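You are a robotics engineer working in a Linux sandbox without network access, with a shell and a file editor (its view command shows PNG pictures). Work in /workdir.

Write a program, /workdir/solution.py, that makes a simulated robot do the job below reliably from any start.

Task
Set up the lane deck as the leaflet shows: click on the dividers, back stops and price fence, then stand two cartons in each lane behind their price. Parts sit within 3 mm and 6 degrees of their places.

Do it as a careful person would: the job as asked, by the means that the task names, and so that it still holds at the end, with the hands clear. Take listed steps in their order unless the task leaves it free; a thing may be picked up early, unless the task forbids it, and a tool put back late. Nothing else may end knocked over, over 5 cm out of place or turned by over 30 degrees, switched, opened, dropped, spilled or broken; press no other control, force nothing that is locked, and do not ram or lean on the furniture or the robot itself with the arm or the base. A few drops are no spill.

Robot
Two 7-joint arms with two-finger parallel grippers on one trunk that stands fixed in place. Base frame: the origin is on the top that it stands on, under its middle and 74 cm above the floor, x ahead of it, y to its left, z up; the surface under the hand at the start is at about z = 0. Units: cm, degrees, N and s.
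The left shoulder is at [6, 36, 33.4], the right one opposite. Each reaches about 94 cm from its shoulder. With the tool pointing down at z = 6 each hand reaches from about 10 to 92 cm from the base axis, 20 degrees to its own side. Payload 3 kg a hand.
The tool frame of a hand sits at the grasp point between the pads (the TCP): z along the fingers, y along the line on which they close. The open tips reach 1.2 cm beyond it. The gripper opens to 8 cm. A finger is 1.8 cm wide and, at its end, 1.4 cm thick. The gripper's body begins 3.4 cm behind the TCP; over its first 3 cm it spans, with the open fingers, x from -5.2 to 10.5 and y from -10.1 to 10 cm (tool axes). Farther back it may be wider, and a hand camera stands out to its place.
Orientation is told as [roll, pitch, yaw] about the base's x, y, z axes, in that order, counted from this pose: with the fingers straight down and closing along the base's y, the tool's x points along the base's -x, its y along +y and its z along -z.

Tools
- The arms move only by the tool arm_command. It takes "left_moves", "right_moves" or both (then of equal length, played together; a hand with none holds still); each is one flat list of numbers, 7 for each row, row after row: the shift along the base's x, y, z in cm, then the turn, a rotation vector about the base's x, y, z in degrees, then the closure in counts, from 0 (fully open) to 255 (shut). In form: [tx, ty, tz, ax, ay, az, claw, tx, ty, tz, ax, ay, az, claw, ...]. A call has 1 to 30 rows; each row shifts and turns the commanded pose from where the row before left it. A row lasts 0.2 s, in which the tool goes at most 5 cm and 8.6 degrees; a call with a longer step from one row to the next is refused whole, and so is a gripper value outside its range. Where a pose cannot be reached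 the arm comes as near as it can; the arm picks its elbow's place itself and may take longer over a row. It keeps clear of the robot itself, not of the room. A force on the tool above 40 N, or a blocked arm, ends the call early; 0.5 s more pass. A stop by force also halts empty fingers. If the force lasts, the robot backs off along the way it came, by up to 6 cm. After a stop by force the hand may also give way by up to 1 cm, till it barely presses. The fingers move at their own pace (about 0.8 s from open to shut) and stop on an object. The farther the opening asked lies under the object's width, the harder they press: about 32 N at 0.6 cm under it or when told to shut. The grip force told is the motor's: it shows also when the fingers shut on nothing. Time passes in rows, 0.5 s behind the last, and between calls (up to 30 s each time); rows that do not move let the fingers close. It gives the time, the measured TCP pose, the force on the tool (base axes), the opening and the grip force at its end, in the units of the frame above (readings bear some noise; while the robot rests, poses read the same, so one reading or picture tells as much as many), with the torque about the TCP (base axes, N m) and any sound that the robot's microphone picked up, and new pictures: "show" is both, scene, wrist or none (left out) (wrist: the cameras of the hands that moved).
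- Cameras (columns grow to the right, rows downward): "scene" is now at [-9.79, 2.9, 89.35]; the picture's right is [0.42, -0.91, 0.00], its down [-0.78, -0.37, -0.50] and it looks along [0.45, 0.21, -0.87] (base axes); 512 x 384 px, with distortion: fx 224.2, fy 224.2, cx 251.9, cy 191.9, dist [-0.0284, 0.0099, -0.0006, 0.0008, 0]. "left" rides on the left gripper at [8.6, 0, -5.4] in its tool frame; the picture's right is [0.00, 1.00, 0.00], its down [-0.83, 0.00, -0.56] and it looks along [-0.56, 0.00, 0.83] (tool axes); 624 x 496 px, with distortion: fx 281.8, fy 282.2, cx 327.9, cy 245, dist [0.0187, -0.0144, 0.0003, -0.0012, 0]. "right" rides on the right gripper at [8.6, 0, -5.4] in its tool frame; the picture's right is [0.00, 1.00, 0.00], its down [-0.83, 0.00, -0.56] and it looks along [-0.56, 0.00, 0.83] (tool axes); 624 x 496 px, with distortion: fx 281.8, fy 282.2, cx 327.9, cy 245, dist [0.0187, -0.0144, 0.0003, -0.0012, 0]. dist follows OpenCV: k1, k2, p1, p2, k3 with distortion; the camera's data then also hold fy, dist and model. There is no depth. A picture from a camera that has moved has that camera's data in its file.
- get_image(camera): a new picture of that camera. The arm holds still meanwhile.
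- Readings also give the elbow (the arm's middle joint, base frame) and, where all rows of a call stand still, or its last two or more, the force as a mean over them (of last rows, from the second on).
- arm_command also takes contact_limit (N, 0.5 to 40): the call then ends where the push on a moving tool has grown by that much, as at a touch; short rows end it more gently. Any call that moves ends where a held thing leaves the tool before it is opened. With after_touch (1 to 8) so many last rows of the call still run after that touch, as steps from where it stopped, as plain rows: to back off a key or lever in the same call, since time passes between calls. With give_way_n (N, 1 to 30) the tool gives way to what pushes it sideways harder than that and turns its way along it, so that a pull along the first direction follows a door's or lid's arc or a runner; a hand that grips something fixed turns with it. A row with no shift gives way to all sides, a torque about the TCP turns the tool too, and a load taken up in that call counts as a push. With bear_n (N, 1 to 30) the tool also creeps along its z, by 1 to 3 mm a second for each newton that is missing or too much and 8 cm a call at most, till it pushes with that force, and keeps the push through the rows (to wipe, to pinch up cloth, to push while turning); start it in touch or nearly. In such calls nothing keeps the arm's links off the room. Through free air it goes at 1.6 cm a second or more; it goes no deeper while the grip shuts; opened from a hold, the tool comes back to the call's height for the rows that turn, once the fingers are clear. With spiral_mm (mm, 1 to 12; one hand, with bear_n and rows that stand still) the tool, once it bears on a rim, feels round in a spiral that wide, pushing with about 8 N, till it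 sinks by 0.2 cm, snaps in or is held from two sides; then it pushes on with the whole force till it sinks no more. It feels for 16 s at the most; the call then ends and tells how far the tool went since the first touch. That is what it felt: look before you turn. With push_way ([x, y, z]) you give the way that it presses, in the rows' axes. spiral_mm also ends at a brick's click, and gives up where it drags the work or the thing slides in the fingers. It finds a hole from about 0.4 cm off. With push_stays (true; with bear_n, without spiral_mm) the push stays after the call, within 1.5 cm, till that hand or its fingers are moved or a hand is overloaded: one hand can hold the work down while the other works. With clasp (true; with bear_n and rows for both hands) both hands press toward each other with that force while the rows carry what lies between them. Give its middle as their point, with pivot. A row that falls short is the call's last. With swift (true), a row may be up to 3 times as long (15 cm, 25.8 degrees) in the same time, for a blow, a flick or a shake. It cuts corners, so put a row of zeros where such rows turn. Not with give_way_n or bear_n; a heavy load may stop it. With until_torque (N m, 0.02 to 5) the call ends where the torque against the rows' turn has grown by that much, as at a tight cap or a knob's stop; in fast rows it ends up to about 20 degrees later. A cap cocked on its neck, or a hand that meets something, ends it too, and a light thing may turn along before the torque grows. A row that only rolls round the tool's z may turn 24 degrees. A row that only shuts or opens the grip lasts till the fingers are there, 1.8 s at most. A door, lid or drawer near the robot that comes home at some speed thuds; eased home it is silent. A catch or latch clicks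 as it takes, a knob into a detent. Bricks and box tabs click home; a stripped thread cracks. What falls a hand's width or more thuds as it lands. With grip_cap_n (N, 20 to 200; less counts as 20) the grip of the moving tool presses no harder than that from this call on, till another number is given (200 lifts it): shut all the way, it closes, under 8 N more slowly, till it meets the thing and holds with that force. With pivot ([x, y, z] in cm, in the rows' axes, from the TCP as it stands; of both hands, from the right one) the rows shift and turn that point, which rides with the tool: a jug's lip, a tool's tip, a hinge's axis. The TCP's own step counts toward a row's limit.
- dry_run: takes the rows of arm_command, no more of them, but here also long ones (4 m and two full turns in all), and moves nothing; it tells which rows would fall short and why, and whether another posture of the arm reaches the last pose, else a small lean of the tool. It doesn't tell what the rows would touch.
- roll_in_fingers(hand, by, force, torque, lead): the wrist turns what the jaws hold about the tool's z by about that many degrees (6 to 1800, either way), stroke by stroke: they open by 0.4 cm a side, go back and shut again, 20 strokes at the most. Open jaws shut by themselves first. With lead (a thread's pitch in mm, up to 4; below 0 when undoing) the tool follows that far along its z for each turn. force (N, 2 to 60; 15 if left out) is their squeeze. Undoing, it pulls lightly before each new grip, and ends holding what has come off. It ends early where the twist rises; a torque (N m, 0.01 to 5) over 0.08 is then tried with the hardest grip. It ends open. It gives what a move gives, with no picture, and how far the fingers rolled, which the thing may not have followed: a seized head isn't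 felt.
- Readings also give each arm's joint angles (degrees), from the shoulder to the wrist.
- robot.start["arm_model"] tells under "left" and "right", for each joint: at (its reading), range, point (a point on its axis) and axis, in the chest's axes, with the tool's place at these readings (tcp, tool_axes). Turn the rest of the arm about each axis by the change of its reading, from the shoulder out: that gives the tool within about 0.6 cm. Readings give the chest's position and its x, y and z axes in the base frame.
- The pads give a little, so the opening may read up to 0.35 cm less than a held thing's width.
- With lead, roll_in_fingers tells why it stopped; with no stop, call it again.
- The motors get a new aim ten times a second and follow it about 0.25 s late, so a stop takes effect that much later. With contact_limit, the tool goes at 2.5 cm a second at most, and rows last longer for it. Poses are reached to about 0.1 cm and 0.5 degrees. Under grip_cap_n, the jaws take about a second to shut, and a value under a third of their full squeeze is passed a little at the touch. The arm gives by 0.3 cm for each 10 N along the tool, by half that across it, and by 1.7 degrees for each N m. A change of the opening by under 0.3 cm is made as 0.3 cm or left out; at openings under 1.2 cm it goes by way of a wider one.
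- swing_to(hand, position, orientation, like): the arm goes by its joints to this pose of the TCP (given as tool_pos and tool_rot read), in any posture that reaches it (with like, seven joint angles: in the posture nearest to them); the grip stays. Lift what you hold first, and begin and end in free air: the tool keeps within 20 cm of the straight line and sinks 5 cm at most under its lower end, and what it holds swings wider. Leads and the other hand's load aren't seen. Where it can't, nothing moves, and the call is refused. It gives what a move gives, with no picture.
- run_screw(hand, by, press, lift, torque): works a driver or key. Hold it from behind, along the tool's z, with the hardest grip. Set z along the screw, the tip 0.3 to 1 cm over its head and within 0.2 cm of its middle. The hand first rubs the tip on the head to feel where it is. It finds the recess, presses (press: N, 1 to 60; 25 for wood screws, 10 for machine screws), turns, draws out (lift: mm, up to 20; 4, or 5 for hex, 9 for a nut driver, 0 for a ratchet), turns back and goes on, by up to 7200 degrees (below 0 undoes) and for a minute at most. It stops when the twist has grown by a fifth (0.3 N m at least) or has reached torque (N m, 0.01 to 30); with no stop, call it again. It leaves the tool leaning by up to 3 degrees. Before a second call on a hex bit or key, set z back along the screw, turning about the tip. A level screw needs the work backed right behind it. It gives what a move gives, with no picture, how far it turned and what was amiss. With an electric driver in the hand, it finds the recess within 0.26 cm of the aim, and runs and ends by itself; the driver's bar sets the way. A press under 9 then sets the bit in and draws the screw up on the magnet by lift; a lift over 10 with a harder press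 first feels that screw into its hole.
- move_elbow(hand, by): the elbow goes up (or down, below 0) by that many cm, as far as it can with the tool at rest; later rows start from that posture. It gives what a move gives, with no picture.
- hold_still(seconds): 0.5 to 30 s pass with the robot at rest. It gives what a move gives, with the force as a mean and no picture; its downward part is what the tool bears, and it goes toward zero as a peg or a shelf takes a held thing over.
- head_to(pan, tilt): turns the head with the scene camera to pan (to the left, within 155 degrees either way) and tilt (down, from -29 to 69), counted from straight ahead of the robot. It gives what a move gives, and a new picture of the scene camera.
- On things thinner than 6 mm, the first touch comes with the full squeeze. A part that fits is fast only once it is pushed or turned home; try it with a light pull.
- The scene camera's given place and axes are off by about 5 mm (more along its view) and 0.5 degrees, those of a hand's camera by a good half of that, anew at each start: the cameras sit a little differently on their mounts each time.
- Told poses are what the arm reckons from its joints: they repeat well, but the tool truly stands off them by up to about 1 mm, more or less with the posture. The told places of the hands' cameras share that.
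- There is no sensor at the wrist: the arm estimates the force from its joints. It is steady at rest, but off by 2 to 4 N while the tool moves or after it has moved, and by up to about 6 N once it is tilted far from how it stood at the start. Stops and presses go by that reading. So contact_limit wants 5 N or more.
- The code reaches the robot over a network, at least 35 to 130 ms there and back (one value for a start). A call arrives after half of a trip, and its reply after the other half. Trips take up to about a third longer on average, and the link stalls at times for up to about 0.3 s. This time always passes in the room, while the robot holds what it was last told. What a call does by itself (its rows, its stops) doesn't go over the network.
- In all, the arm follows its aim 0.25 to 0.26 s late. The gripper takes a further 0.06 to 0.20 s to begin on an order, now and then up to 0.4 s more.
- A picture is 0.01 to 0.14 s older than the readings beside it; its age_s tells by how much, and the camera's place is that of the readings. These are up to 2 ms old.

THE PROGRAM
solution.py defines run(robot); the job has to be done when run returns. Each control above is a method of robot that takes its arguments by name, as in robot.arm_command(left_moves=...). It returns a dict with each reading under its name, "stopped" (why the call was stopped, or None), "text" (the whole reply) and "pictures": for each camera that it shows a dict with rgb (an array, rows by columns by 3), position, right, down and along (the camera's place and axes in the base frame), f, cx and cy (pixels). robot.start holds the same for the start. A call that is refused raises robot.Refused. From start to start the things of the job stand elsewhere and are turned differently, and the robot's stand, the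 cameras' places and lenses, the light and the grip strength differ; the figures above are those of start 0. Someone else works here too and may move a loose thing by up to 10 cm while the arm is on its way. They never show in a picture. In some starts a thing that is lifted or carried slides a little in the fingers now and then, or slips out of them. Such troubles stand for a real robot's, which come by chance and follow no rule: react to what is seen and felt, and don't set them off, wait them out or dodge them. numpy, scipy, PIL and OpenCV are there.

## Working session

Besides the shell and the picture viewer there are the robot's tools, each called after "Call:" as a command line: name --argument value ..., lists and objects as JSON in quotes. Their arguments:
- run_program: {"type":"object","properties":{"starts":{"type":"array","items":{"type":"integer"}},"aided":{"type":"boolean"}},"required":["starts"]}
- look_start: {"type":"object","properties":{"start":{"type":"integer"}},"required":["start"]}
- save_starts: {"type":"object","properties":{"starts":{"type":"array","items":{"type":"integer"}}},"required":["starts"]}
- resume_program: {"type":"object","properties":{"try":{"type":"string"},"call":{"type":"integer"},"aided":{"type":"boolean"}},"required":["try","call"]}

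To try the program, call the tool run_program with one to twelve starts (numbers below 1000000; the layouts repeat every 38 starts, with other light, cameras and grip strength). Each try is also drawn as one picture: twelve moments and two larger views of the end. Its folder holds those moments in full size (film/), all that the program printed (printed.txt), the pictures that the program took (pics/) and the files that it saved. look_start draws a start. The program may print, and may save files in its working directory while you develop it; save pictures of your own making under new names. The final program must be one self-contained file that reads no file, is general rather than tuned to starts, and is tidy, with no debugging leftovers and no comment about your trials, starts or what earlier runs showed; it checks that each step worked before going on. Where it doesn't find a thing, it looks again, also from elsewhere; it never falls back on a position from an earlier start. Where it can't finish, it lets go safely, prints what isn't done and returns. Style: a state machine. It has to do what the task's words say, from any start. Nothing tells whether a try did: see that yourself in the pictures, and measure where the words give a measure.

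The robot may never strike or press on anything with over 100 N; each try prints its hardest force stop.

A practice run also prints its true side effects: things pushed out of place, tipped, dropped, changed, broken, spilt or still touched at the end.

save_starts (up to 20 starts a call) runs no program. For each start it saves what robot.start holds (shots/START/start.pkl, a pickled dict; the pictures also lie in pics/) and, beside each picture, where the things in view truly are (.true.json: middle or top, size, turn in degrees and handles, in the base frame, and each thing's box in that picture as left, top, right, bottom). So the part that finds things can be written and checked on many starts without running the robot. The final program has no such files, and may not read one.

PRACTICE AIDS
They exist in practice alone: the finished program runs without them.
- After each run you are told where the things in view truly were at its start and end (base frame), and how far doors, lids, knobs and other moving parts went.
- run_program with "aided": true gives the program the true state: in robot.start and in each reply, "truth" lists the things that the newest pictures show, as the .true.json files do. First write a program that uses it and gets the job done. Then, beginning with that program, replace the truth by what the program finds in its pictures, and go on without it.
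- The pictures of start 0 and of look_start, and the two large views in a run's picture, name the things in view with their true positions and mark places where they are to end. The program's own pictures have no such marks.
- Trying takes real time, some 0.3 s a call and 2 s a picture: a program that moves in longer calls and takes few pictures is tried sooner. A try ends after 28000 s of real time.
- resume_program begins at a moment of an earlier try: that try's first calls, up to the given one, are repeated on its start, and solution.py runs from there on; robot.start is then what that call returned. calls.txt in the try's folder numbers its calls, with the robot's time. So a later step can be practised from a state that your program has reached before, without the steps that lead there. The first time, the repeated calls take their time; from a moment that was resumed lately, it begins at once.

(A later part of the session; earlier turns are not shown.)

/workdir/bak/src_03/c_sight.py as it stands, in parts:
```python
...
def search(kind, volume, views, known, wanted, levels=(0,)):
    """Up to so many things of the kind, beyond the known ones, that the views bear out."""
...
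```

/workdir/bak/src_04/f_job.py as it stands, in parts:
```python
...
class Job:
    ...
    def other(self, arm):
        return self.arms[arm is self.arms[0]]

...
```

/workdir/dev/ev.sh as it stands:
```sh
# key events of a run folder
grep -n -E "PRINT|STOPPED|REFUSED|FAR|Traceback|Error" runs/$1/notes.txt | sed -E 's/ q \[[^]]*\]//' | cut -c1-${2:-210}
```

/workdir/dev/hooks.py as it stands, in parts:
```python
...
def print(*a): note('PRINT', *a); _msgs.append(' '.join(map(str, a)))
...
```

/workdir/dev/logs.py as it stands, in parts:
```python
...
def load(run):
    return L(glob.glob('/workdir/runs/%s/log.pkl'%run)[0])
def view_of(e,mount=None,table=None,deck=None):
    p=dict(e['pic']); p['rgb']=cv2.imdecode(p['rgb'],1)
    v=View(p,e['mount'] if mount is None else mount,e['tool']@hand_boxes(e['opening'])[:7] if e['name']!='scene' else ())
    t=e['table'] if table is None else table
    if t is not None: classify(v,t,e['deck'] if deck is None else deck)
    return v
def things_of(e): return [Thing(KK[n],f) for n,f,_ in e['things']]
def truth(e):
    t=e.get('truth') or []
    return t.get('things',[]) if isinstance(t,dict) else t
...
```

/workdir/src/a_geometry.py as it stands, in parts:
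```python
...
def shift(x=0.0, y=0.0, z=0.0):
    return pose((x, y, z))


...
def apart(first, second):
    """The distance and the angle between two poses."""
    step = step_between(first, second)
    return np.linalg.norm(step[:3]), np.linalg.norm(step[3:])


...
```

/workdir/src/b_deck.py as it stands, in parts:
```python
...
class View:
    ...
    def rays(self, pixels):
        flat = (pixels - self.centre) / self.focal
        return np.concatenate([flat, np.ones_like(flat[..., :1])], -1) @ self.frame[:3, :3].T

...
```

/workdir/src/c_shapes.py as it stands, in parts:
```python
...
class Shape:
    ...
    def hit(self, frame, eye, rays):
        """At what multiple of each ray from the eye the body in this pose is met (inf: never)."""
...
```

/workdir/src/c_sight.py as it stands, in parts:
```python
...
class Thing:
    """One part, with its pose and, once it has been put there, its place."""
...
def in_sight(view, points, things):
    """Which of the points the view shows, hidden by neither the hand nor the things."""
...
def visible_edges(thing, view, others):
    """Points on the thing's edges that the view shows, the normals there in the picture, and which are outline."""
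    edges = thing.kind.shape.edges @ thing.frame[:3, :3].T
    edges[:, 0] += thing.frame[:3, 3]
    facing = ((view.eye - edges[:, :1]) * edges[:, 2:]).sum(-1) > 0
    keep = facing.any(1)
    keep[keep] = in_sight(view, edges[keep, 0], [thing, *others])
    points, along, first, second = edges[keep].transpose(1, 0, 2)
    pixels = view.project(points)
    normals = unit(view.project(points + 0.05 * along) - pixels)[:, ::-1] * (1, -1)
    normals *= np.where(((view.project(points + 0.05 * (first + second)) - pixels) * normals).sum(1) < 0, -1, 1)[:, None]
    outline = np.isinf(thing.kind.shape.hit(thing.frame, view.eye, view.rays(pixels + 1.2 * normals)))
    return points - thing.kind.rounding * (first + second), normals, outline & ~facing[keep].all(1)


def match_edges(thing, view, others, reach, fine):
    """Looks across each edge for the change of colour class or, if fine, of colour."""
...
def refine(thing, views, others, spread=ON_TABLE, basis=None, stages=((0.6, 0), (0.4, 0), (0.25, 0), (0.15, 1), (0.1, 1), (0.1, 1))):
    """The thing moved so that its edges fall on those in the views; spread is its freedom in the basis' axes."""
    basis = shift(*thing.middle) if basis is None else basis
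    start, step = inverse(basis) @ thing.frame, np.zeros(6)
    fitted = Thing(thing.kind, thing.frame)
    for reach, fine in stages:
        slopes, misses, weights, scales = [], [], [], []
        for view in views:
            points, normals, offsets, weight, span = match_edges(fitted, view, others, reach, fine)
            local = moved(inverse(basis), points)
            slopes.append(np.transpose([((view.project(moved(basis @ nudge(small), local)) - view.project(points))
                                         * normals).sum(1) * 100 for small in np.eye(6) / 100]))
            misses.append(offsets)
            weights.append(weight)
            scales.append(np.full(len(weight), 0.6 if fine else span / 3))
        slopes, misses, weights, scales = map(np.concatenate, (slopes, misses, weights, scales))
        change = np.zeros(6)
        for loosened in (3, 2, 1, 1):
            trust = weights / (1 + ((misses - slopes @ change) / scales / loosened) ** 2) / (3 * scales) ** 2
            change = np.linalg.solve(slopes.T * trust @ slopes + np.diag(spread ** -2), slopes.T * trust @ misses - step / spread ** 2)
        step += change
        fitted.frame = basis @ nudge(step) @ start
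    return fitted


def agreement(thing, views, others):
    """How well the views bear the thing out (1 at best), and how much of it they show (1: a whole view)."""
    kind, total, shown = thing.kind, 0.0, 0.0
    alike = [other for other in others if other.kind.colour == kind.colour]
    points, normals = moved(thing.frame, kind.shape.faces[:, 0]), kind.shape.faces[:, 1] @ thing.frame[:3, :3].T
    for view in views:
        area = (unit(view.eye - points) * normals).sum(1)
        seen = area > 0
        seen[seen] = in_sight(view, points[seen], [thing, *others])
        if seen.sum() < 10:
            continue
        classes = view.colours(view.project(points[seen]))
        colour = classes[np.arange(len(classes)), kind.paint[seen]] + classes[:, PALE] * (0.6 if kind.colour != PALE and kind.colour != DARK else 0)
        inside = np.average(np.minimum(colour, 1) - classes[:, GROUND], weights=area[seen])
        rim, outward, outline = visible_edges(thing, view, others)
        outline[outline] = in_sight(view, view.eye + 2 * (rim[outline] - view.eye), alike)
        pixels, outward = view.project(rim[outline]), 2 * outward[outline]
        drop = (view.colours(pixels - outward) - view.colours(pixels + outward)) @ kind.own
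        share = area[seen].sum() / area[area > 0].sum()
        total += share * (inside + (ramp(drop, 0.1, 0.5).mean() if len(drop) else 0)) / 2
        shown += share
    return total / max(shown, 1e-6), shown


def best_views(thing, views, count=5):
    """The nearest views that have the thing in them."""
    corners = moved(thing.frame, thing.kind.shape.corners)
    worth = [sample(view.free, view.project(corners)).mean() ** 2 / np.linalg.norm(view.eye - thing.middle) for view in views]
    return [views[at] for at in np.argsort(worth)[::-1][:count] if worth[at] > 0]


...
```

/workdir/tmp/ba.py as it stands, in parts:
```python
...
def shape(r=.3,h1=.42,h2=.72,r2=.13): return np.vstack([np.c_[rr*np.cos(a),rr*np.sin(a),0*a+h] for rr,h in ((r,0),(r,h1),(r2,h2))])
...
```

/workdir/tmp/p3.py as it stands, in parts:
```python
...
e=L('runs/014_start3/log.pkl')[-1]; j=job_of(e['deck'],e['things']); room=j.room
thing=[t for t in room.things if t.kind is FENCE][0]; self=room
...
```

```bash
cd /workdir && sed -n '296,330p;640,660p' runs/019_start0/notes.txt | sed -E 's/ q \[[^]]*\]//' | cut -c1-230; echo; grep -h "held thing left" runs/01[4-9]*/notes.txt | grep -v TEXT | sed -E 's/ q \[[^]]*\]//; s/; the commanded.*//' | cut -c1-170
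```

```text
  #207 arm_c right rows=3 t=338.7 [44.89, -21.08, 6.18] [-0.1, -15.0, 179.9] F [0.6, 1.5, 1.5] w 2.06 e 60.12
  #208 arm_c right rows=7 t=340.8 [44.81, -21.21, 3.14] [-0.1, -15.0, 179.9] F [2.3, 1.5, 1.3] w 2.06 e 58.21
STATE grip
  #209 arm_c right rows=1 t=341.8 [44.82, -21.25, 3.08] [-0.1, -15.0, 179.9] F [2.3, 0.9, 1.2] w 0.26 e 58.21
  #210 picture 46 right
    TRUTH grip divider off(tool) [-0.07  0.08 -0.08] tilt 0 yaw 90.0 mine 90.0 
STATE carry
  #211 arm_c right rows=30 t=348.9 [33.29, 36.23, 12.98] [0.0, -14.9, 179.9] F [0.3, 2.3, 0.0] w 0.26 e 39.1
  #212 arm_c right rows=4 t=350.4 [33.24, 36.22, 6.4] [-0.1, -14.9, 179.9] F [1.3, 1.0, -0.4] w 0.26 e 35.69
STATE aim
  #213 picture 47 right
    TRUTH aim divider off(tool) [-0.06  0.15  0.04] tilt 0 yaw 90.0 mine 90.0 
  AIM divider slide [ 0.12 -0.01  0.14  0.07  3.92  0.14] deck [0. 0. 0. 0. 0. 0.]
STATE click
  #214 arm_c right rows=4 t=352.0 [33.29, 36.17, 5.6] [-0.1, -18.7, -180.0] F [0.4, 2.8, 0.1] w 0.26 e 33.59
  #215 arm_c right rows=4 t=353.7 [33.53, 36.3, 5.07] [-0.3, -18.5, -179.8] F [2.8, 3.9, 2.1] w 0.26 e 32.61
  #216 arm_c right rows=5 t=355.3 [33.43, 36.4, 4.52] [-0.1, -18.1, 179.9] F [-1.8, 0.6, 9.2] w 0.26 e 32.11
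  #217 arm_c right rows=1 t=356.1 [33.43, 36.42, 4.51] [-0.2, -18.1, 179.9] F [-1.4, -0.2, 11.0] w 0.26 e 32.09
  #218 arm_c right rows=1 t=356.9 [33.43, 36.41, 4.51] [-0.3, -18.2, 179.9] F [-2.1, 1.6, 12.2] w 0.26 e 32.18
  #219 arm_c right rows=1 t=357.7 [33.44, 36.43, 4.5] [-0.3, -18.2, 180.0] F [-2.6, -1.2, 16.0] w 0.26 e 32.01
  #220 arm_c right rows=1 t=358.6 [33.43, 36.32, 4.51] [-0.3, -18.6, -179.9] F [1.1, 6.3, 1.5] w 0.26 e 32.29
  #221 arm_c right rows=1 t=360.0 [33.42, 36.33, 4.5] [-0.3, -18.5, -179.9] F [0.5, 2.5, 0.4] w 1.46 e 32.29
  #222 arm_c right rows=7 t=362.0 [33.38, 36.37, 4.86] [-0.3, -14.8, -179.8] F [-0.7, 0.0, 0.1] w 1.46 e 34.42
  #223 arm_c right rows=1 t=363.2 [33.36, 36.37, 4.85] [-0.3, -14.8, -179.8] F [-0.7, 0.2, -0.1] w 0.26 e 34.42
  #224 arm_c right rows=5 t=364.9 [33.38, 36.47, 4.82] [-0.3, -14.8, -180.0] F [-2.5, -5.6, 14.6] w 0.26 e 34.1
  #225 arm_c right rows=1 t=365.7 [33.39, 36.48, 4.81] [-0.3, -14.8, 180.0] F [-3.2, -7.0, 16.5] w 0.26 e 33.99
  #226 arm_c right rows=1 t=366.5 [33.38, 36.44, 4.72] [-0.1, -14.9, 179.9] F [-4.7, -11.7, 21.4] w 0.26 e 33.99 HEARD snap
  #227 arm_c right rows=1 t=367.3 [33.37, 36.39, 4.72] [-0.2, -14.8, 180.0] F [2.4, 0.7, 2.8] w 0.26 e 34.19
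STATE release
  #228 arm_c right rows=1 t=368.3 [33.26, 36.41, 4.63] [-0.2, -14.8, -180.0] F [-0.6, 1.4, 0.1] w 1.46 e 34.19
  #229 arm_c right rows=4 t=369.7 [33.28, 36.43, 9.68] [-0.2, -14.8, 180.0] F [0.5, 1.2, 1.2] w 1.46 e 37.4
STATE choose
STATE inspect
  #231 arm_c right rows=30 t=377.3 [43.34, -43.76, 32.98] [0.0, -6.0, 32.3] F [0.1, 1.0, -0.5] w 8.01 e 64.1
  #232 arm_c right rows=16 t=381.1 [11.97, -89.98, 39.41] [-0.3, 0.1, -70.3] F [0.0, 1.2, 0.9] w 8.01 e 65.39
  #415 arm_c right rows=4 t=691.8 [25.13, 19.28, 4.48] [-0.1, 0.1, 89.8] F [1.3, -1.2, 0.6] w 0.27 e 52.99
  #416 arm_c right rows=5 t=693.5 [25.14, 19.26, 4.35] [0.0, -0.1, 89.8] F [-1.2, -9.3, 16.1] w 0.27 e 52.59
  #417 arm_c right rows=1 t=694.3 [25.14, 19.26, 4.35] [0.0, -0.1, 89.8] F [-1.6, -10.4, 18.7] w 0.27 e 52.59
  #418 arm_c right rows=1 t=695.1 [25.14, 19.26, 4.34] [-0.1, -0.1, 89.8] F [-0.3, -10.4, 22.7] w 0.27 e 52.6
  #419 arm_c right rows=1 t=695.9 [25.14, 19.26, 4.33] [-0.1, -0.2, 89.8] F [-0.7, -11.5, 24.9] w 0.27 e 52.6
  #420 arm_c right rows=1 t=696.9 [25.15, 19.23, 4.23] [0.0, -0.2, 89.8] F [0.7, -4.1, 1.2] w 0.27 e 52.59 HEARD snap
  #421 arm_c right rows=1 t=698.5 [25.15, 19.23, 4.23] [0.0, -0.2, 89.8] F [0.4, 1.4, 0.4] w 1.38 e 52.59
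  #422 arm_c right rows=1 t=699.3 [25.08, 19.3, 4.6] [0.0, -0.2, 89.8] F [0.2, 1.5, 0.5] w 1.38 e 52.68
  #423 arm_c right rows=1 t=700.4 [25.13, 19.29, 4.58] [0.0, -0.2, 90.1] F [3.2, 2.6, -0.6] w 0.26 e 52.68
  #424 arm_c right rows=5 t=702.0 [25.13, 19.29, 4.57] [-0.1, -0.2, 90.1] F [1.9, -3.3, 17.1] w 0.26 e 52.68
  #425 arm_c right rows=1 t=702.8 [25.13, 19.29, 4.57] [-0.1, -0.3, 90.1] F [1.2, -3.9, 20.3] w 0.26 e 52.68
  #426 arm_c right rows=1 t=703.6 [25.13, 19.29, 4.57] [-0.1, -0.3, 90.1] F [-0.1, -7.3, 26.5] w 0.26 e 52.68
  #427 arm_c right rows=1 t=704.4 [25.13, 19.29, 4.57] [-0.1, -0.3, 90.1] F [5.2, 4.3, -0.7] w 0.26 e 52.7
  #428 arm_c right rows=11 t=707.2 [25.05, 19.23, 9.61] [0.0, -0.1, 90.3] F [0.5, 0.7, 0.2] w 0.26 e 55.49 HEARD pop
PRINT the price fence did not click
STATE put_aside
STATE carry
  #430 arm_c right rows=16 t=711.8 [47.62, 19.52, 4.71] [0.0, -0.2, 90.3] F [1.1, 0.9, 0.6] w 0.26 e 45.72
  #431 move_ right rows=0 t=712.9 [47.62, 19.46, 4.65] [0.0, -0.1, 90.3] F [0.3, 1.5, 0.4] w 0.26 e 47.3
STATE aim
  #432 picture 82 right

  #305 arm_c right rows=14 t=410.6 [47.14, -27.34, 15.8] [0.3, -0.3, 0.3] F [0.3, -1.7, -2.2] w 1.25 STOPPED stopped in row 7 (right hand): the held thing left the tool
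  #97 arm_c right rows=25 t=129.0 [27.01, 6.19, 6.17] [0.0, 0.0, 84.8] F [-1.4, 0.6, -1.7] w 0.0 STOPPED stopped in row 14 (right hand): the held thing left the tool
  #507 swing left rows=0 t=735.5 [28.06, 14.6, 10.93] [-1.7, -18.4, -179.5] F [1.4, -0.9, -0.2] w 6.07 STOPPED stopped (left hand): the held thing left the tool
  #167 arm_c left rows=16 t=269.9 [28.65, 36.03, 7.57] [-0.2, 45.3, -6.5] F [-1.6, 2.3, 0.0] w 0.0 e 63.01 STOPPED stopped in row 4 (left hand): the held thing left the t
  #106 arm_c right rows=30 t=168.4 [32.48, 23.29, 10.2] [0.2, -0.1, 11.2] F [-1.8, 1.3, 0.7] w 0.0 e 52.4 STOPPED stopped in row 7 (right hand): the held thing left the t
  #85 arm_c left rows=30 t=137.0 [26.25, 61.19, 10.58] [0.0, 15.5, 12.7] F [-1.1, 0.7, -2.5] w 0.0 e 65.39 STOPPED stopped in row 7 (left hand): the held thing left the t
  #453 arm_c right rows=17 t=742.1 [47.45, 19.4, 10.39] [-0.1, -0.1, 89.9] F [-0.1, 1.1, -1.5] w 0.0 e 50.48 STOPPED stopped in row 5 (right hand): the held thing left th
  #485 arm_c right rows=17 t=792.6 [47.53, 18.86, 11.31] [0.0, 0.1, 91.3] F [0.8, -0.3, -1.9] w 0.0 e 52.5 STOPPED stopped in row 5 (right hand): the held thing left the 
  #118 arm_c right rows=15 t=180.2 [32.3, 19.31, 5.97] [0.2, 15.1, -0.5] F [1.5, -0.9, -0.9] w 0.0 e 50.81 STOPPED stopped in row 10 (right hand): the held thing left the
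  #238 arm_c left rows=25 t=372.5 [43.41, 32.81, 11.96] [-0.4, 0.4, -112.0] F [1.7, 1.9, -1.2] w 0.0 e 65.3 STOPPED stopped in row 6 (left hand): the held thing left the 
  #341 arm_c left rows=10 t=552.7 [36.23, -27.45, 14.44] [0.3, 0.3, -177.9] F [-0.3, 0.1, -0.4] w 1.62 e 52.22 STOPPED stopped in row 4 (left hand): the held thing left t
  #444 arm_c left rows=14 t=729.3 [48.23, -10.04, 9.22] [-0.1, 1.9, -179.6] F [-0.4, 0.2, -0.7] w 2.52 e 55.38 STOPPED stopped in row 14 (left hand): the held thing left 
  #472 arm_c left rows=14 t=774.7 [43.72, -7.48, 17.52] [-0.1, 0.2, -179.7] F [0.9, -1.2, -0.8] w 0.0 e 61.3 STOPPED stopped in row 8 (left hand): the held thing left the
  #515 arm_c left rows=26 t=841.6 [44.56, -30.95, 16.29] [0.0, 0.3, 171.6] F [0.5, -0.4, -0.5] w 0.0 e 45.7 STOPPED stopped in row 5 (left hand): the held thing left the 
```

```bash
cd /workdir && for r in 019_start7 019_start5 019_start10; do echo == $r; sh dev/ev.sh $r 150 | grep -v FAR | grep -v "changed by as much" ; done; python3 -m tmp.v2 0.8 019_start10:68 019_start10:69
```

```text
== 019_start7
120:  #109 arm_c right rows=3 t=184.8 [33.28, -11.65, 4.46] [-0.1, -1.8, -179.9] F [-1.8, -0.1, 1.1] w 0.25 e 60.81 HEARD snap STOPPED stopped in row 
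153:  #128 arm_c right rows=3 t=224.8 [33.35, -3.93, 4.46] [-0.3, -16.6, 179.8] F [-1.2, -0.8, 1.0] w 0.25 e 60.31 HEARD snap STOPPED stopped in row 3
184:  #144 arm_c right rows=3 t=251.7 [33.42, 3.78, 4.44] [-0.6, 0.2, -179.4] F [-3.2, 1.1, 0.3] w 0.25 e 58.81 HEARD snap STOPPED stopped in row 3 (r
272:  #190 arm_c left rows=3 t=324.9 [33.63, -15.73, 6.92] [0.3, 1.7, -89.8] F [0.7, 1.2, 3.0] w 0.32 e 55.31 HEARD snap STOPPED stopped in row 3 (lef
359:  #240 arm_c left rows=3 t=402.8 [33.21, 7.41, 6.44] [0.5, 15.4, -89.6] F [1.7, -1.1, 1.0] w 0.36 e 62.11 HEARD snap STOPPED stopped in row 3 (lef
408:PRINT the fence had to be drawn from the leaflet
460:  #300 arm_c right rows=3 t=489.4 [25.15, -2.3, 5.0] [-0.4, 17.5, 90.1] F [-0.4, -0.8, 2.1] w 0.25 e 60.7 HEARD snap STOPPED stopped in row 3 (rig
544:  #341 arm_c left rows=10 t=552.7 [36.23, -27.45, 14.44] [0.3, 0.3, -177.9] F [-0.3, 0.1, -0.4] w 1.62 e 52.22 STOPPED stopped in row 4 (left hand
549:PRINT moth ball carton: it slipped from the fingers
620:  #386 arm_c left rows=5 t=625.9 [29.47, -29.52, 12.72] [-0.5, -0.2, -148.8] F [0.7, 0.2, -0.8] w 6.77 e 51.8 STOPPED stopped in row 5 (left hand)
622:PRINT air freshener carton: the hand did not get there
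679:PRINT air freshener carton: its way is barred
720:  #441 arm_c left rows=5 t=723.1 [31.77, -0.19, 9.58] [-0.4, 2.2, -179.6] F [-0.3, -0.8, 0.1] w 5.33 e 62.89 STOPPED stopped in row 4 (left hand):
723:PRINT the air freshener carton met something
726:  #444 arm_c left rows=14 t=729.3 [48.23, -10.04, 9.22] [-0.1, 1.9, -179.6] F [-0.4, 0.2, -0.7] w 2.52 e 55.38 STOPPED stopped in row 14 (left han
731:PRINT air freshener carton: it slipped from the fingers
776:  #472 arm_c left rows=14 t=774.7 [43.72, -7.48, 17.52] [-0.1, 0.2, -179.7] F [0.9, -1.2, -0.8] w 0.0 e 61.3 STOPPED stopped in row 8 (left hand):
781:PRINT air freshener carton: it slipped from the fingers
855:  #515 arm_c left rows=26 t=841.6 [44.56, -30.95, 16.29] [0.0, 0.3, 171.6] F [0.5, -0.4, -0.5] w 0.0 e 45.7 STOPPED stopped in row 5 (left hand): 
860:PRINT rose soap carton: it slipped from the fingers
893:Traceback (most recent call last):
916:ValueError: need at least one array to concatenate
== 019_start5
177:  #138 arm_c left rows=3 t=210.6 [33.37, 28.73, 4.53] [0.5, 15.4, 0.1] F [-1.3, -0.1, 2.3] w 0.25 e 63.7 HEARD snap STOPPED stopped in row 3 (left
205:  #154 arm_c left rows=3 t=227.5 [33.39, 36.41, 4.51] [0.4, 30.0, 0.2] F [-0.9, -0.3, 0.7] w 0.25 e 62.68 HEARD snap STOPPED stopped in row 3 (lef
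405:  #263 arm_c right rows=3 t=384.3 [25.1, 22.6, 4.89] [0.3, -15.1, 89.8] F [-0.6, -2.1, 1.8] w 0.23 e 51.61 STOPPED stopped in row 3 (right hand): 
474:  #303 arm_c left rows=5 t=437.2 [32.51, 17.19, 7.72] [0.0, 14.8, -0.1] F [-1.8, -0.4, 1.7] w 5.47 e 64.5 STOPPED stopped in row 5 (left hand): th
505:  #318 arm_c left rows=5 t=464.0 [31.67, 9.53, 8.63] [-0.3, 0.3, 0.1] F [-0.5, 0.0, 1.1] w 5.46 e 64.31 STOPPED stopped in row 5 (left hand): the 
709:PRINT no way to set the front air freshener carton
712:PRINT not done: front air freshener carton
== 019_start10
141:  #118 arm_c right rows=15 t=180.2 [32.3, 19.31, 5.97] [0.2, 15.1, -0.5] F [1.5, -0.9, -0.9] w 0.0 e 50.81 STOPPED stopped in row 10 (right hand):
146:PRINT divider: it slipped from the fingers
203:  #152 arm_c left rows=3 t=239.2 [33.31, 6.07, 4.47] [-0.3, 15.0, -0.5] F [0.8, 2.0, 1.0] w 0.27 e 59.49 HEARD snap STOPPED stopped in row 3 (left
357:  #238 arm_c left rows=25 t=372.5 [43.41, 32.81, 11.96] [-0.4, 0.4, -112.0] F [1.7, 1.9, -1.2] w 0.0 e 65.3 STOPPED stopped in row 6 (left hand): 
362:PRINT back stop: it slipped from the fingers
511:PRINT back stop: the other hand did not get it
513:  #330 arm_c left rows=30 t=518.4 [42.32, 12.07, 12.22] [-179.5, 79.0, 0.8] F [1.5, 0.9, -5.2] w 4.08 e 55.7 STOPPED stopped in row 14 (left hand)
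517:PRINT back stop: it was put down where it hung
540:PRINT a back stop is no longer where it was
558:PRINT back stop: it is not where it was seen
745:  #495 arm_c right rows=5 t=817.7 [34.39, 35.91, 5.04] [-0.1, 0.2, 89.7] F [0.0, 0.0, 1.2] w 0.35 e 39.08 STOPPED stopped in row 5 (right hand): t
780:PRINT no way to set the back stop 2
784:PRINT not done: back stop 2, price fence, rear flush block carton, rear moth ball carton, rear air freshener carton, rear rose soap carton, front 
grip [126. 125. 102.]
aim [126. 125. 102.]
```

View /workdir/tmp/m.png

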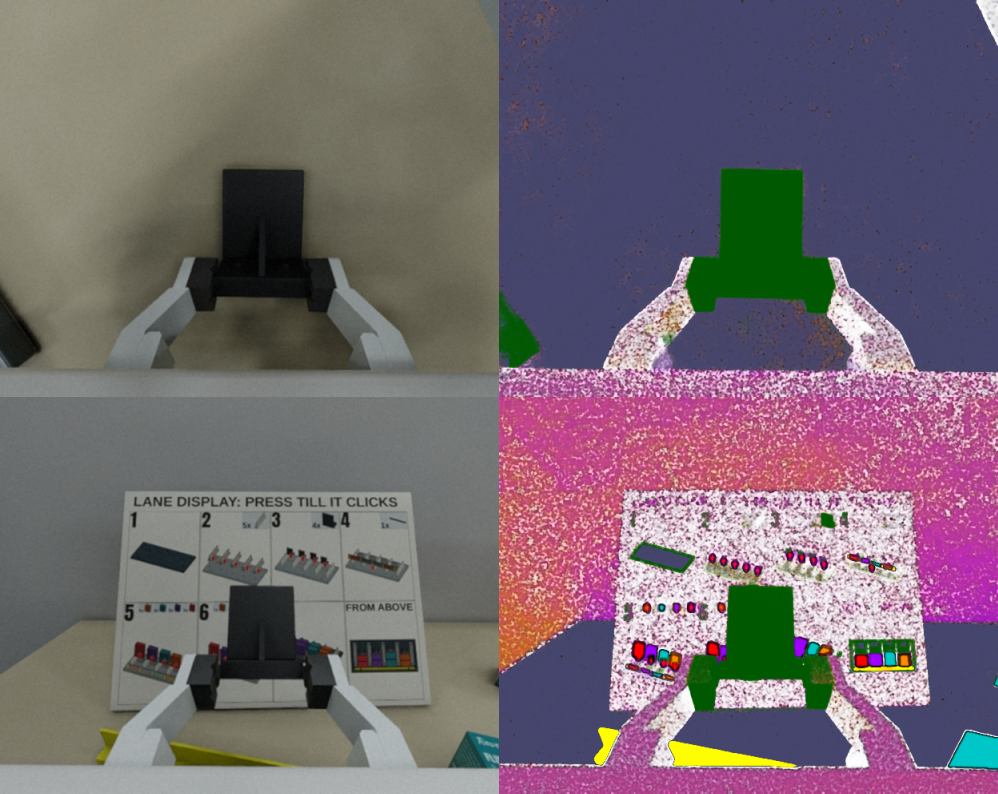

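```bash
cd /workdir && grep -h "TRUTH grip" runs/018*/notes.txt runs/019*/notes.txt | python3 -c "
import sys,re,numpy as np
np.set_printoptions(precision=2,suppress=True,linewidth=200)
by={}
for l in sys.stdin:
    m=re.search(r'grip (.*) off\(tool\) \[(.*)\] tilt (\S+) yaw (\S+) mine (\S+)',l)
    d=np.array(m.group(2).split(),float)
    if np.abs(d).max()<1 and float(m.group(3))<2: by.setdefault(m.group(1),[]).append(np.r_[d,(float(m.group(4))-float(m.group(5))+90)%180-90])
for k,v in by.items(): v=np.array(v); print(k,len(v),v.mean(0),v.std(0),np.sort(v[:,0]))
"; sed -n '1205,1232p' runs/019_start0/notes.txt | cut -c1-200
```

```text
divider 44 [-0.02  0.02 -0.01  0.03] [0.08 0.06 0.02 0.38] [-0.21 -0.2  -0.11 -0.11 -0.09 -0.09 -0.09 -0.07 -0.07 -0.07 -0.07 -0.07 -0.06 -0.06 -0.06 -0.05 -0.05 -0.04 -0.04 -0.03 -0.03 -0.03 -0.03 -0.03 -0.02 -0.02 -0.02 -0.02 -0.02 -0.02 -0.   -0.    0.01
  0.01  0.02  0.03  0.05  0.07  0.07  0.08  0.09  0.12  0.15  0.24]
back stop 28 [-0.01  0.02  0.01  0.03] [0.11 0.06 0.01 0.41] [-0.24 -0.16 -0.16 -0.16 -0.14 -0.12 -0.1  -0.09 -0.06 -0.06 -0.05 -0.04 -0.03 -0.01  0.02  0.03  0.04  0.04  0.05  0.05  0.06  0.07  0.08  0.1   0.12  0.12  0.13  0.19]
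flush block carton 12 [-0.06 -0.03  0.01 -0.03] [0.11 0.05 0.01 0.34] [-0.25 -0.21 -0.15 -0.13 -0.1  -0.07 -0.06 -0.01  0.02  0.03  0.09  0.12]
moth ball carton 12 [-0.04  0.06  0.   -0.07] [0.08 0.06 0.   0.38] [-0.16 -0.14 -0.13 -0.09 -0.05 -0.04 -0.03 -0.03 -0.   -0.    0.07  0.12]
air freshener carton 18 [-0.04  0.02 -0.    0.02] [0.09 0.06 0.03 0.38] [-0.19 -0.17 -0.17 -0.16 -0.1  -0.1  -0.07 -0.05 -0.01 -0.   -0.    0.02  0.03  0.05  0.05  0.05  0.05  0.08]
rose soap carton 11 [-0.06  0.01 -0.04 -0.  ] [0.11 0.04 0.01 0.34] [-0.22 -0.17 -0.15 -0.13 -0.12 -0.09 -0.01  0.01  0.04  0.07  0.13]
price fence 1 [-0.18 -0.03  0.    0.2 ] [0. 0. 0. 0.] [-0.18]
  #749 picture 140 left
  #751 arm_c left rows=3 t=1205.2 [33.14, 21.02, 23.17] [0.1, 15.1, 0.2] F [-1.2, 0.3, -1.3] w 7.97 e 63.8 q [-10, -32, 36, 158, 25, 66, 6]
  #752 picture 141 left
  #754 arm_c left rows=3 t=1207.1 [36.84, 11.83, 22.46] [0.2, 24.9, 0.1] F [-1.1, 0.8, -0.9] w 7.97 e 65.47 q [-13, -8, 45, 140, 19, 69, 20]
  #755 picture 142 left
   agree update rose soap carton [28.13 32.49  5.65] 0.59 2.37 at place
   agree update rose soap carton [31.2  32.49  5.65] 0.73 2.35 at place
   agree update air freshener carton [28.35 24.79  5.3 ] 0.73 2.91 at place
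   agree update air freshener carton [31.82 24.79  5.3 ] 0.58 2.75 at place
   agree update flush block carton [32.44 17.1   4.9 ] 0.69 2.75 at place
   agree update moth ball carton [31.55  9.39  5.1 ] 0.60 2.58 at place
   agree update moth ball carton [28.29  9.39  5.1 ] 0.81 2.66 at place
   agree update back stop [34.98 24.8   4.2 ] 0.44 2.24 at place
   agree update back stop [35.8 17.1  4.2] 0.69 1.47 at place
   agree update back stop [34.16 32.5   4.2 ] 0.64 1.62 at place
   agree update back stop [34.62  9.4   4.2 ] 0.65 1.51 at place
   agree update divider [33.33  5.55  3.4 ] 0.72 1.24 at place
   agree update divider [33.27 28.65  3.4 ] 0.46 2.00 at place
   agree update divider [33.31 13.25  3.4 ] 0.53 1.62 at place
   agree update divider [33.29 20.95  3.4 ] 0.42 1.93 at place
   agree update divider [33.25 36.35  3.4 ] 0.67 1.17 at place
   agree update price fence [25.69 20.93  3.1 ] 0.99 2.07 at place
   agree update flush block carton [28.57 17.09  4.9 ] 0.45 2.90 at place
STATE choose
PRINT no way to set the rear air freshener carton
  #757 arm_c left rows=25 t=1216.8 [11.93, 90.13, 39.38] [-0.2, 0.0, 69.9] F [-1.4, -0.3, -1.0] w 7.97 e 65.39 q [-64, -3, -19, 112, -1, 70, -13]
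  #758 swing left rows=0 t=1218.0 [11.86, 90.16, 39.4] [0.0, -0.1, 69.9] F [-2.0, 0.6, -0.5] w 7.97 e 65.41 q [-79, -3, -5, 113, 0, 70, -14]
PRINT not done: rear air freshener carton
```

```bash
cd /workdir && python3 -m tmp.v2 0.8 019_start0:140 019_start0:141
```

```text
inspect [158. 157. 139.]
inspect [158. 157. 139.]
```

View /workdir/tmp/m.png

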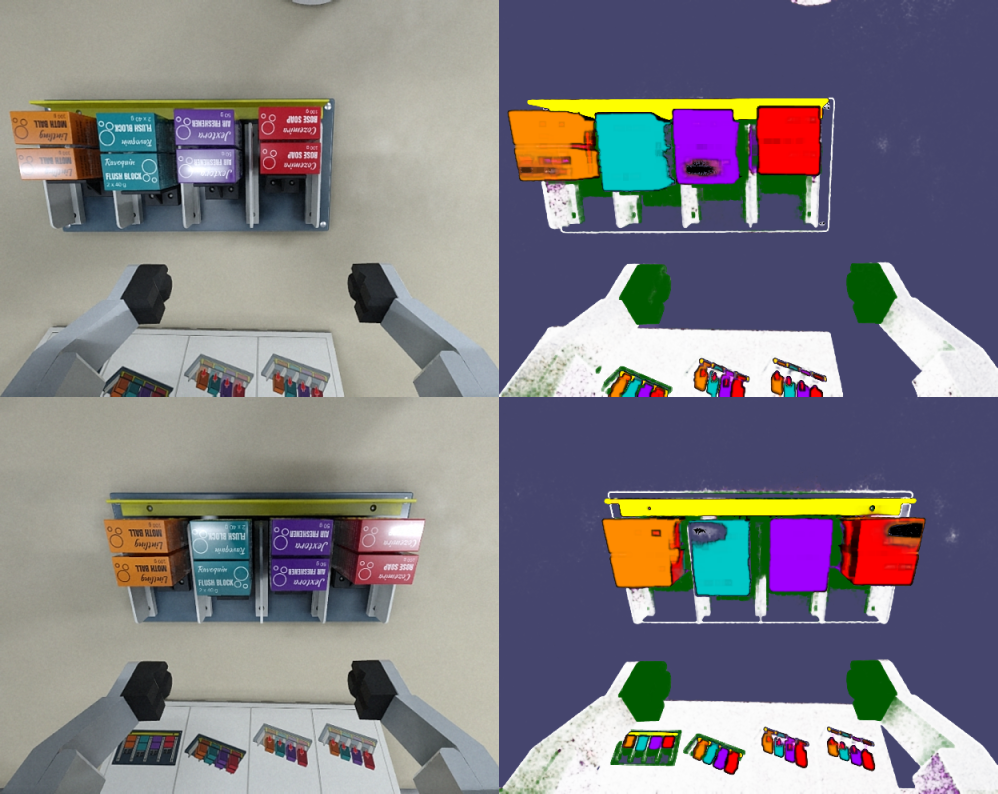

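```bash
cd /workdir && ls shots | wc -l; ls shots/0 shots/0/pics; python3 - <<'E'
import json,glob,numpy as np
by={}
for d in glob.glob('shots/*/'):
    seen=set()
    for f in glob.glob(d+'pics/*.true.json'):
        t=json.load(open(f)); t=t['things'] if isinstance(t,dict) else t
        for o in t:
            k=(o['name'],tuple(o.get('centre',())))
            if k in seen: continue
            seen.add(k); by.setdefault(o['name'],[]).append(o.get('yaw'))
for k,v in by.items():
    if len(v)>10: print(k,len(v),np.histogram([x for x in v if x is not None],bins=np.arange(-180,181,30))[0])
print(o)
E
```

```text
40
shots/0:
pics
start.pkl

shots/0/pics:
000_left.json
000_left.png
000_left.true.json
000_right.json
000_right.png
000_right.true.json
000_scene.json
000_scene.png
000_scene.true.json
rose soap carton 80 [ 3  5 26 36  1  4  1  0  2  0  1  1]
air freshener carton 80 [ 0  5 37 28  9  0  0  0  0  0  1  0]
flush block carton 80 [ 0  4 37 32  5  0  1  0  1  0  0  0]
moth ball carton 80 [ 1  2 26 34  4  2  4  2  2  1  2  0]
lane divider 194 [  0   1  91 102   0   0   0   0   0   0   0   0]
back stop 124 [ 0  3 53 61  3  0  1  1  0  0  2  0]
{'name': 'back stop', 'centre': [49.0, 42.2, 2.8], 'size': [4.2, 2.6, 5.6], 'yaw': -89.0, 'tilt': 0, 'foot_top_z': [0.0, 5.6], 'box': [368, 156, 414, 179]}
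```

```bash
cd /workdir && cat tmp/faces.py | head -40
```

```text
from dev.logs import *
log=load('018_start1'); best={}
first=next(e for e in log if e['things'] and len(e['things'])>20); tab={e['arm']:e['table'] for e in log if e.get('table') is not None}; mnt={e['arm']:e['mount'] for e in log if e['name']!='scene'}
T=things_of(first); S=36
for i,e in enumerate(log[:92]):
    if e['name']=='scene' or 22<i<66: continue
    p=dict(e); p['table']=None; v=view_of(p,mnt[e['arm']]); TT=T if i<22 else things_of(e)
    for t in TT:
        if t.kind not in CARTONS or min(np.linalg.norm(t.middle-u.middle) for u in T if u.kind is t.kind)>.5: continue
        idx=int(np.argmin([np.linalg.norm(t.middle-u.middle) for u in T])); _,d,h=LANES[t.kind.colour]; fr=T[idx].frame
        for name,n,w,off in (('-x',(-1,0,0),5.5,d/2),('+x',(1,0,0),5.5,d/2),('-y',(0,-1,0),d,2.75),('+y',(0,1,0),d,2.75)):
            n=np.array(n,float); a=np.cross((0,0,1),n); g=grid(np.arange(8.5,0,-1/S),np.arange(-w/2,w/2,1/S),[0])[:,:,0]
            P=moved(fr,n*off+g[...,1:2]*a+g[...,:1]*(0,0,1)); c=P[::8,::8].reshape(-1,3); c=c[c[:,2]<h]; r=v.eye-c.mean(0)
            q=in_sight(v,c,[x for x in TT if x is not t]).mean()**4*(unit(r)@(fr[:3,:3]@n))/np.linalg.norm(r)
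            if q>best.get((idx,name),(0,))[0]: best[idx,name]=(q,sample(v.rgb,v.project(P)))
ims=[]
for idx in range(0,8):
    ims.append(np.hstack([best.get((idx,n),(0,np.zeros((306,50,3))))[1] for n in ('-x','+x','-y','+y')]))
mont(ims,2,.9)
```

```bash
cd /workdir && python3 -m tmp.faces
```

```text
(no output)
```

View /workdir/tmp/m.png

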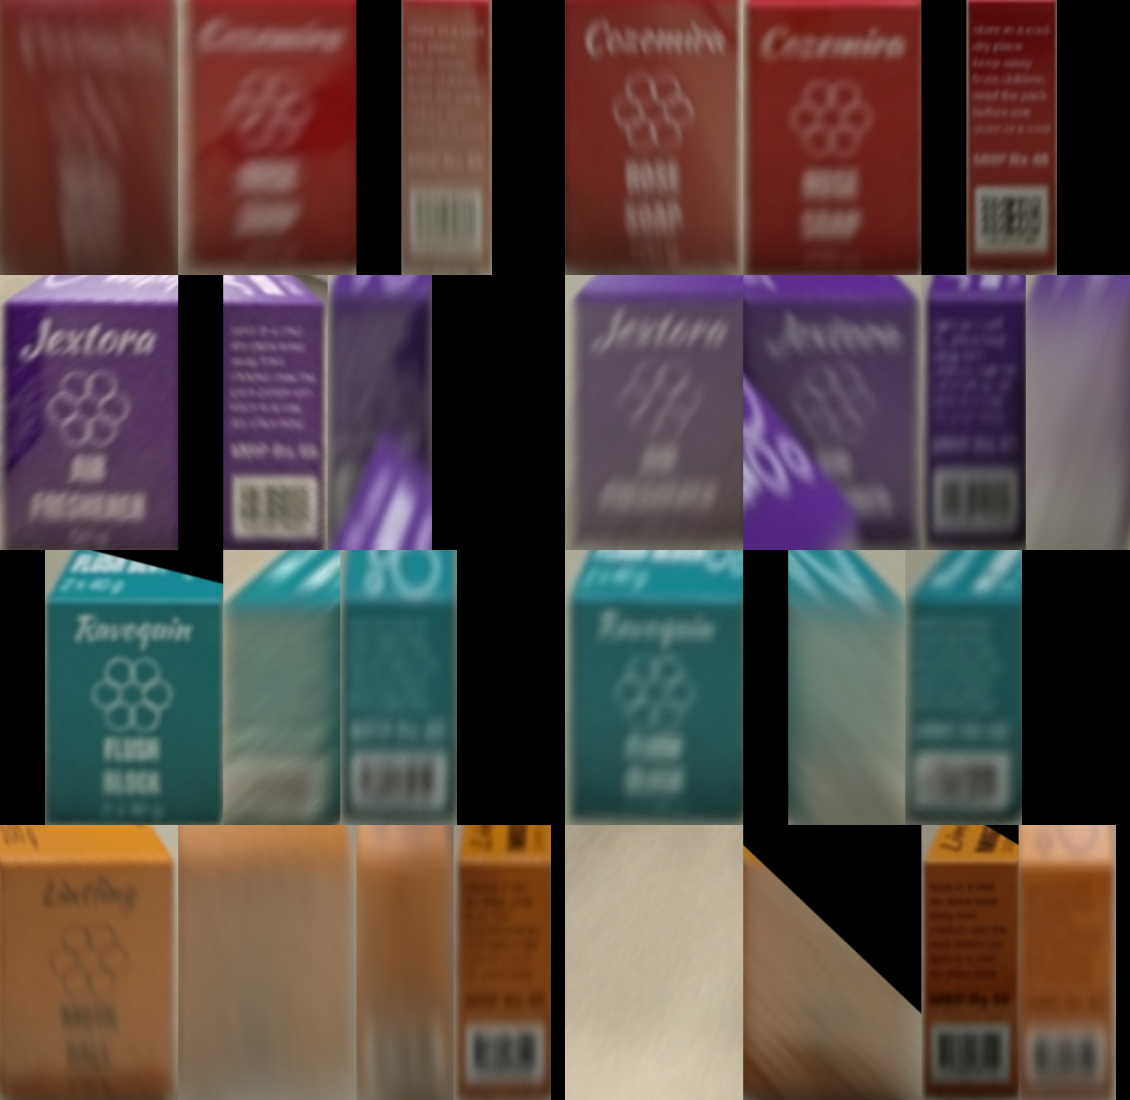

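```bash
cd /workdir && python3 - <<'E'
from dev.sub import *
sub(S,'''    outline = np.isinf(thing.kind.shape.hit(thing.frame, view.eye, view.rays(pixels + 1.2 * normals)))
    return points - thing.kind.rounding * (first + second), normals, outline & ~facing[keep].all(1)
''','''    beyond = view.rays(pixels + 1.2 * normals)
    outline = np.isinf(thing.kind.shape.hit(thing.frame, view.eye, beyond)) & ~facing[keep].all(1)
    alike = [other for other in others if other.kind.colour == thing.kind.colour]
    outline[outline] = in_sight(view, view.eye + 200 * view.rays(pixels + 4 * normals)[outline], alike)
    return points - thing.kind.rounding * (first + second), normals, outline
''')
sub(S,'''"""Points on the thing's edges that the view shows, the normals there in the picture, and which are outline."""''','''"""Points on the thing's edges that the view shows, the normals there, and which border on another colour."""''')
sub(S,'''    beyond = view.rays(pixels + 1.2 * normals)
    outline = np.isinf(thing.kind.shape.hit(thing.frame, view.eye, beyond)) & ~facing[keep].all(1)
''','''    outline = np.isinf(thing.kind.shape.hit(thing.frame, view.eye, view.rays(pixels + 1.2 * normals))) & ~facing[keep].all(1)
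''')
sub(S,'''    alike = [other for other in others if other.kind.colour == kind.colour]
    points, normals = moved''','''    points, normals = moved''')
sub(S,'''        outline[outline] = in_sight(view, view.eye + 2 * (rim[outline] - view.eye), alike)
''','')
sub(S,'''def best_views(''','''def sharpness(thing, views, others):
    """The share of the thing's edges that lie on edges in the views."""
    matches = [match_edges(thing, view, others, 0, True) for view in views]
    hits = np.concatenate([[0], *(weights * np.exp(-offsets ** 2) for _, _, offsets, weights, _ in matches)])
    return hits.mean()


def best_views(''')
sub(S,'''    for reach, fine in stages:
        slopes''','''    for reach, fine in stages if views else ():
        slopes''')
E
cat > tmp/i1.py <<'E'
from dev.logs import *
import itertools as it
FINE = ((0.15, 1), (0.1, 1), (0.1, 1)); MID=((0.4,0),(0.25,0))+FINE
for f in sorted(glob.glob('runs/01[89]*/log.pkl')):
    l=L(f)
    for k,g in it.groupby(enumerate(l),key=lambda x:x[1]['name']):
        g=list(g); e=g[-1][1]
        if k!='inspect' or not any(p and 'carton' in p for _,_,p in e['things']): continue
        vs=[view_of(x) for _,x in g[-3:]]; T=things_of(e); tr=sum((truth(x) for _,x in g),[])
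        for t,(n,_,p) in zip(T,e['things']):
            if not p or 'carton' not in p: continue
            o=[x for x in T if x is not t]; c=[x['centre'] for x in tr if TN.get(x['name']) is t.kind]
            true=(min(c,key=lambda c:np.linalg.norm(c-t.middle))-t.middle)[:2] if c else None
            out=[]
            for st,off in ((FINE,(0,0)),(MID,(0,0)),(MID,(.45,0)),(MID,(-.45,0)),(MID,(0,.45))):
                s=refine(Thing(t.kind,shift(*off)@t.frame),vs,o,stages=st); out.append('%5.2f %5.2f %4.1f a%.2f s%.2f'%(*(s.middle-t.middle)[:2],apart(s.frame,t.frame)[1],agreement(s,vs,o)[0],sharpness(s,vs,o)))
            print(f[5:16],p[:9].ljust(9),true,'|'.join(out))
E
python3 -m tmp.i1 > tmp/o1.txt; wc -l tmp/o1.txt; awk 'NR%2==0' tmp/o1.txt | cut -c1-190
```

```text
40 tmp/o1.txt
018_start1/ rear flus [ 0.18 -0.01]  0.09  0.00  0.3 a0.83 s0.59| 0.09  0.00  0.4 a0.83 s0.59| 0.09  0.00  0.4 a0.83 s0.59| 0.09  0.00  0.4 a0.83 s0.59| 0.09  0.00  0.4 a0.83 s0.59
018_start1/ rear air  [-0.01 -0.01] -0.05 -0.03  0.0 a0.62 s0.68|-0.05 -0.03  0.0 a0.62 s0.68|-0.05 -0.03  0.0 a0.62 s0.68|-0.05 -0.03  0.0 a0.62 s0.69|-0.05 -0.03  0.0 a0.62 s0.69
018_start1/ rear rose [-0.11  0.09] -0.18  0.07  0.4 a0.82 s0.75|-0.18  0.07  0.5 a0.81 s0.75| 0.46  0.09  0.1 a0.43 s0.31|-0.18  0.07  0.5 a0.81 s0.75|-0.18  0.07  0.5 a0.81 s0.75
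018_start1/ front flu [ 0.05 -0.11]  0.01 -0.00  0.1 a0.63 s0.56| 0.02 -0.00  0.2 a0.63 s0.56| 0.02  0.00  0.1 a0.63 s0.55| 0.01 -0.00  0.2 a0.63 s0.56|-0.01  0.19  0.8 a0.58 s0.45
018_start1/ front mot [ 0.05 -0.01] -0.01  0.24  0.7 a0.61 s0.71|-0.01  0.24  0.7 a0.61 s0.71| 0.39  0.23  5.2 a0.58 s0.47|-0.01  0.24  0.7 a0.61 s0.71|-0.01  0.24  0.7 a0.61 s0.70
018_start1/ rear air  [-0.01 -0.01] -0.02 -0.01  0.2 a0.61 s0.71|-0.02 -0.01  0.2 a0.61 s0.71|-0.02 -0.01  0.2 a0.61 s0.71|-0.02 -0.01  0.2 a0.61 s0.71|-0.02 -0.01  0.2 a0.61 s0.71
018_start12 front ros [-0.06  0.07] -0.07 -0.01  0.2 a0.73 s0.74|-0.07 -0.01  0.2 a0.73 s0.74|-0.06 -0.01  0.3 a0.73 s0.74|-0.07 -0.01  0.2 a0.73 s0.74|-0.07 -0.01  0.2 a0.73 s0.74
018_start12 front air [ 0.23 -0.03]  0.14 -0.08  0.0 a0.81 s0.63| 0.16 -0.12  1.2 a0.82 s0.67| 0.16 -0.12  1.2 a0.82 s0.66|-0.37 -0.11  0.1 a0.52 s0.39| 0.17 -0.12  1.2 a0.83 s0.67
018_start12 front flu [0.02 0.07]  0.01  0.06  0.2 a0.72 s0.62| 0.01  0.07  0.2 a0.72 s0.61| 0.01  0.07  0.2 a0.72 s0.62| 0.01  0.06  0.2 a0.72 s0.62| 0.01  0.07  0.2 a0.72 s0.61
018_start12 rear moth [-0.06 -0.14] -0.05 -0.08  0.7 a0.76 s0.70|-0.05 -0.08  0.7 a0.76 s0.70|-0.05 -0.08  0.7 a0.76 s0.70|-0.05 -0.08  0.7 a0.76 s0.70|-0.06  0.63  0.7 a0.59 s0.49
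018_start2/ rear air  [ 0.32 -0.04]  0.14  0.01  0.2 a0.70 s0.70| 0.14  0.01  0.2 a0.70 s0.70| 0.14  0.01  0.2 a0.70 s0.71| 0.14  0.02  0.2 a0.70 s0.70| 0.14  0.02  0.2 a0.70 s0.70
018_start2/ rear flus [ 0.12 -0.04] -0.05  0.09  0.1 a0.84 s0.70|-0.04  0.09  0.1 a0.84 s0.70|-0.04  0.09  0.1 a0.84 s0.70|-0.05  0.09  0.1 a0.84 s0.70|-0.05  0.09  0.1 a0.84 s0.70
018_start2/ front ros [-0.12 -0.14]  0.06 -0.03  0.5 a0.56 s0.53|-0.24 -0.05  0.0 a0.72 s0.71| 0.34 -0.00  1.7 a0.55 s0.45|-0.24 -0.05  0.0 a0.72 s0.70|-0.24 -0.05  0.0 a0.72 s0.70
018_start2/ front air [ 0.08 -0.04] -0.08  0.07  0.2 a0.63 s0.58|-0.08  0.07  0.2 a0.63 s0.57| 0.50  0.09  0.3 a0.52 s0.48|-0.09  0.08  0.3 a0.63 s0.58|-0.08  0.07  0.2 a0.63 s0.58
018_start2/ front mot [-0.01  0.06] -0.11  0.15  0.2 a0.79 s0.65|-0.12  0.16  0.3 a0.79 s0.64| 0.30  0.13  2.6 a0.62 s0.49|-0.12  0.15  0.3 a0.79 s0.65|-0.12  0.15  0.3 a0.79 s0.64
018_start2/ rear flus [ 0.12 -0.04] -0.04  0.08  0.3 a0.79 s0.63|-0.03  0.09  0.0 a0.78 s0.63|-0.03  0.09  0.0 a0.78 s0.63|-0.04  0.09  0.1 a0.79 s0.63|-0.04  0.09  0.1 a0.78 s0.63
019_start0/ rear rose [0.1  0.11]  0.01 -0.01  0.4 a0.77 s0.69| 0.01 -0.01  0.4 a0.78 s0.69| 0.01 -0.01  0.4 a0.78 s0.69| 0.01 -0.01  0.4 a0.78 s0.69| 0.01 -0.01  0.4 a0.78 s0.69
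019_start0/ rear air  [ 0.18 -0.09]  0.07 -0.11  0.0 a0.71 s0.62| 0.07 -0.14  0.0 a0.71 s0.63| 0.07 -0.14  0.1 a0.71 s0.63|-0.46 -0.09  4.8 a0.53 s0.40| 0.07 -0.14  0.0 a0.71 s0.63
019_start0/ rear moth [0.25 0.01]  0.13 -0.03  0.2 a0.74 s0.71| 0.13 -0.03  0.2 a0.74 s0.72| 0.13 -0.03  0.2 a0.74 s0.71|-0.61 -0.03  0.1 a0.54 s0.36| 0.13 -0.03  0.2 a0.74 s0.71
019_start0/ front flu [0.23 0.01]  0.14 -0.05  0.6 a0.60 s0.60| 0.19 -0.04  0.7 a0.62 s0.66| 0.19 -0.04  0.7 a0.62 s0.66|-0.09 -0.07  5.1 a0.45 s0.46| 0.19  0.23  0.8 a0.54 s0.53
```

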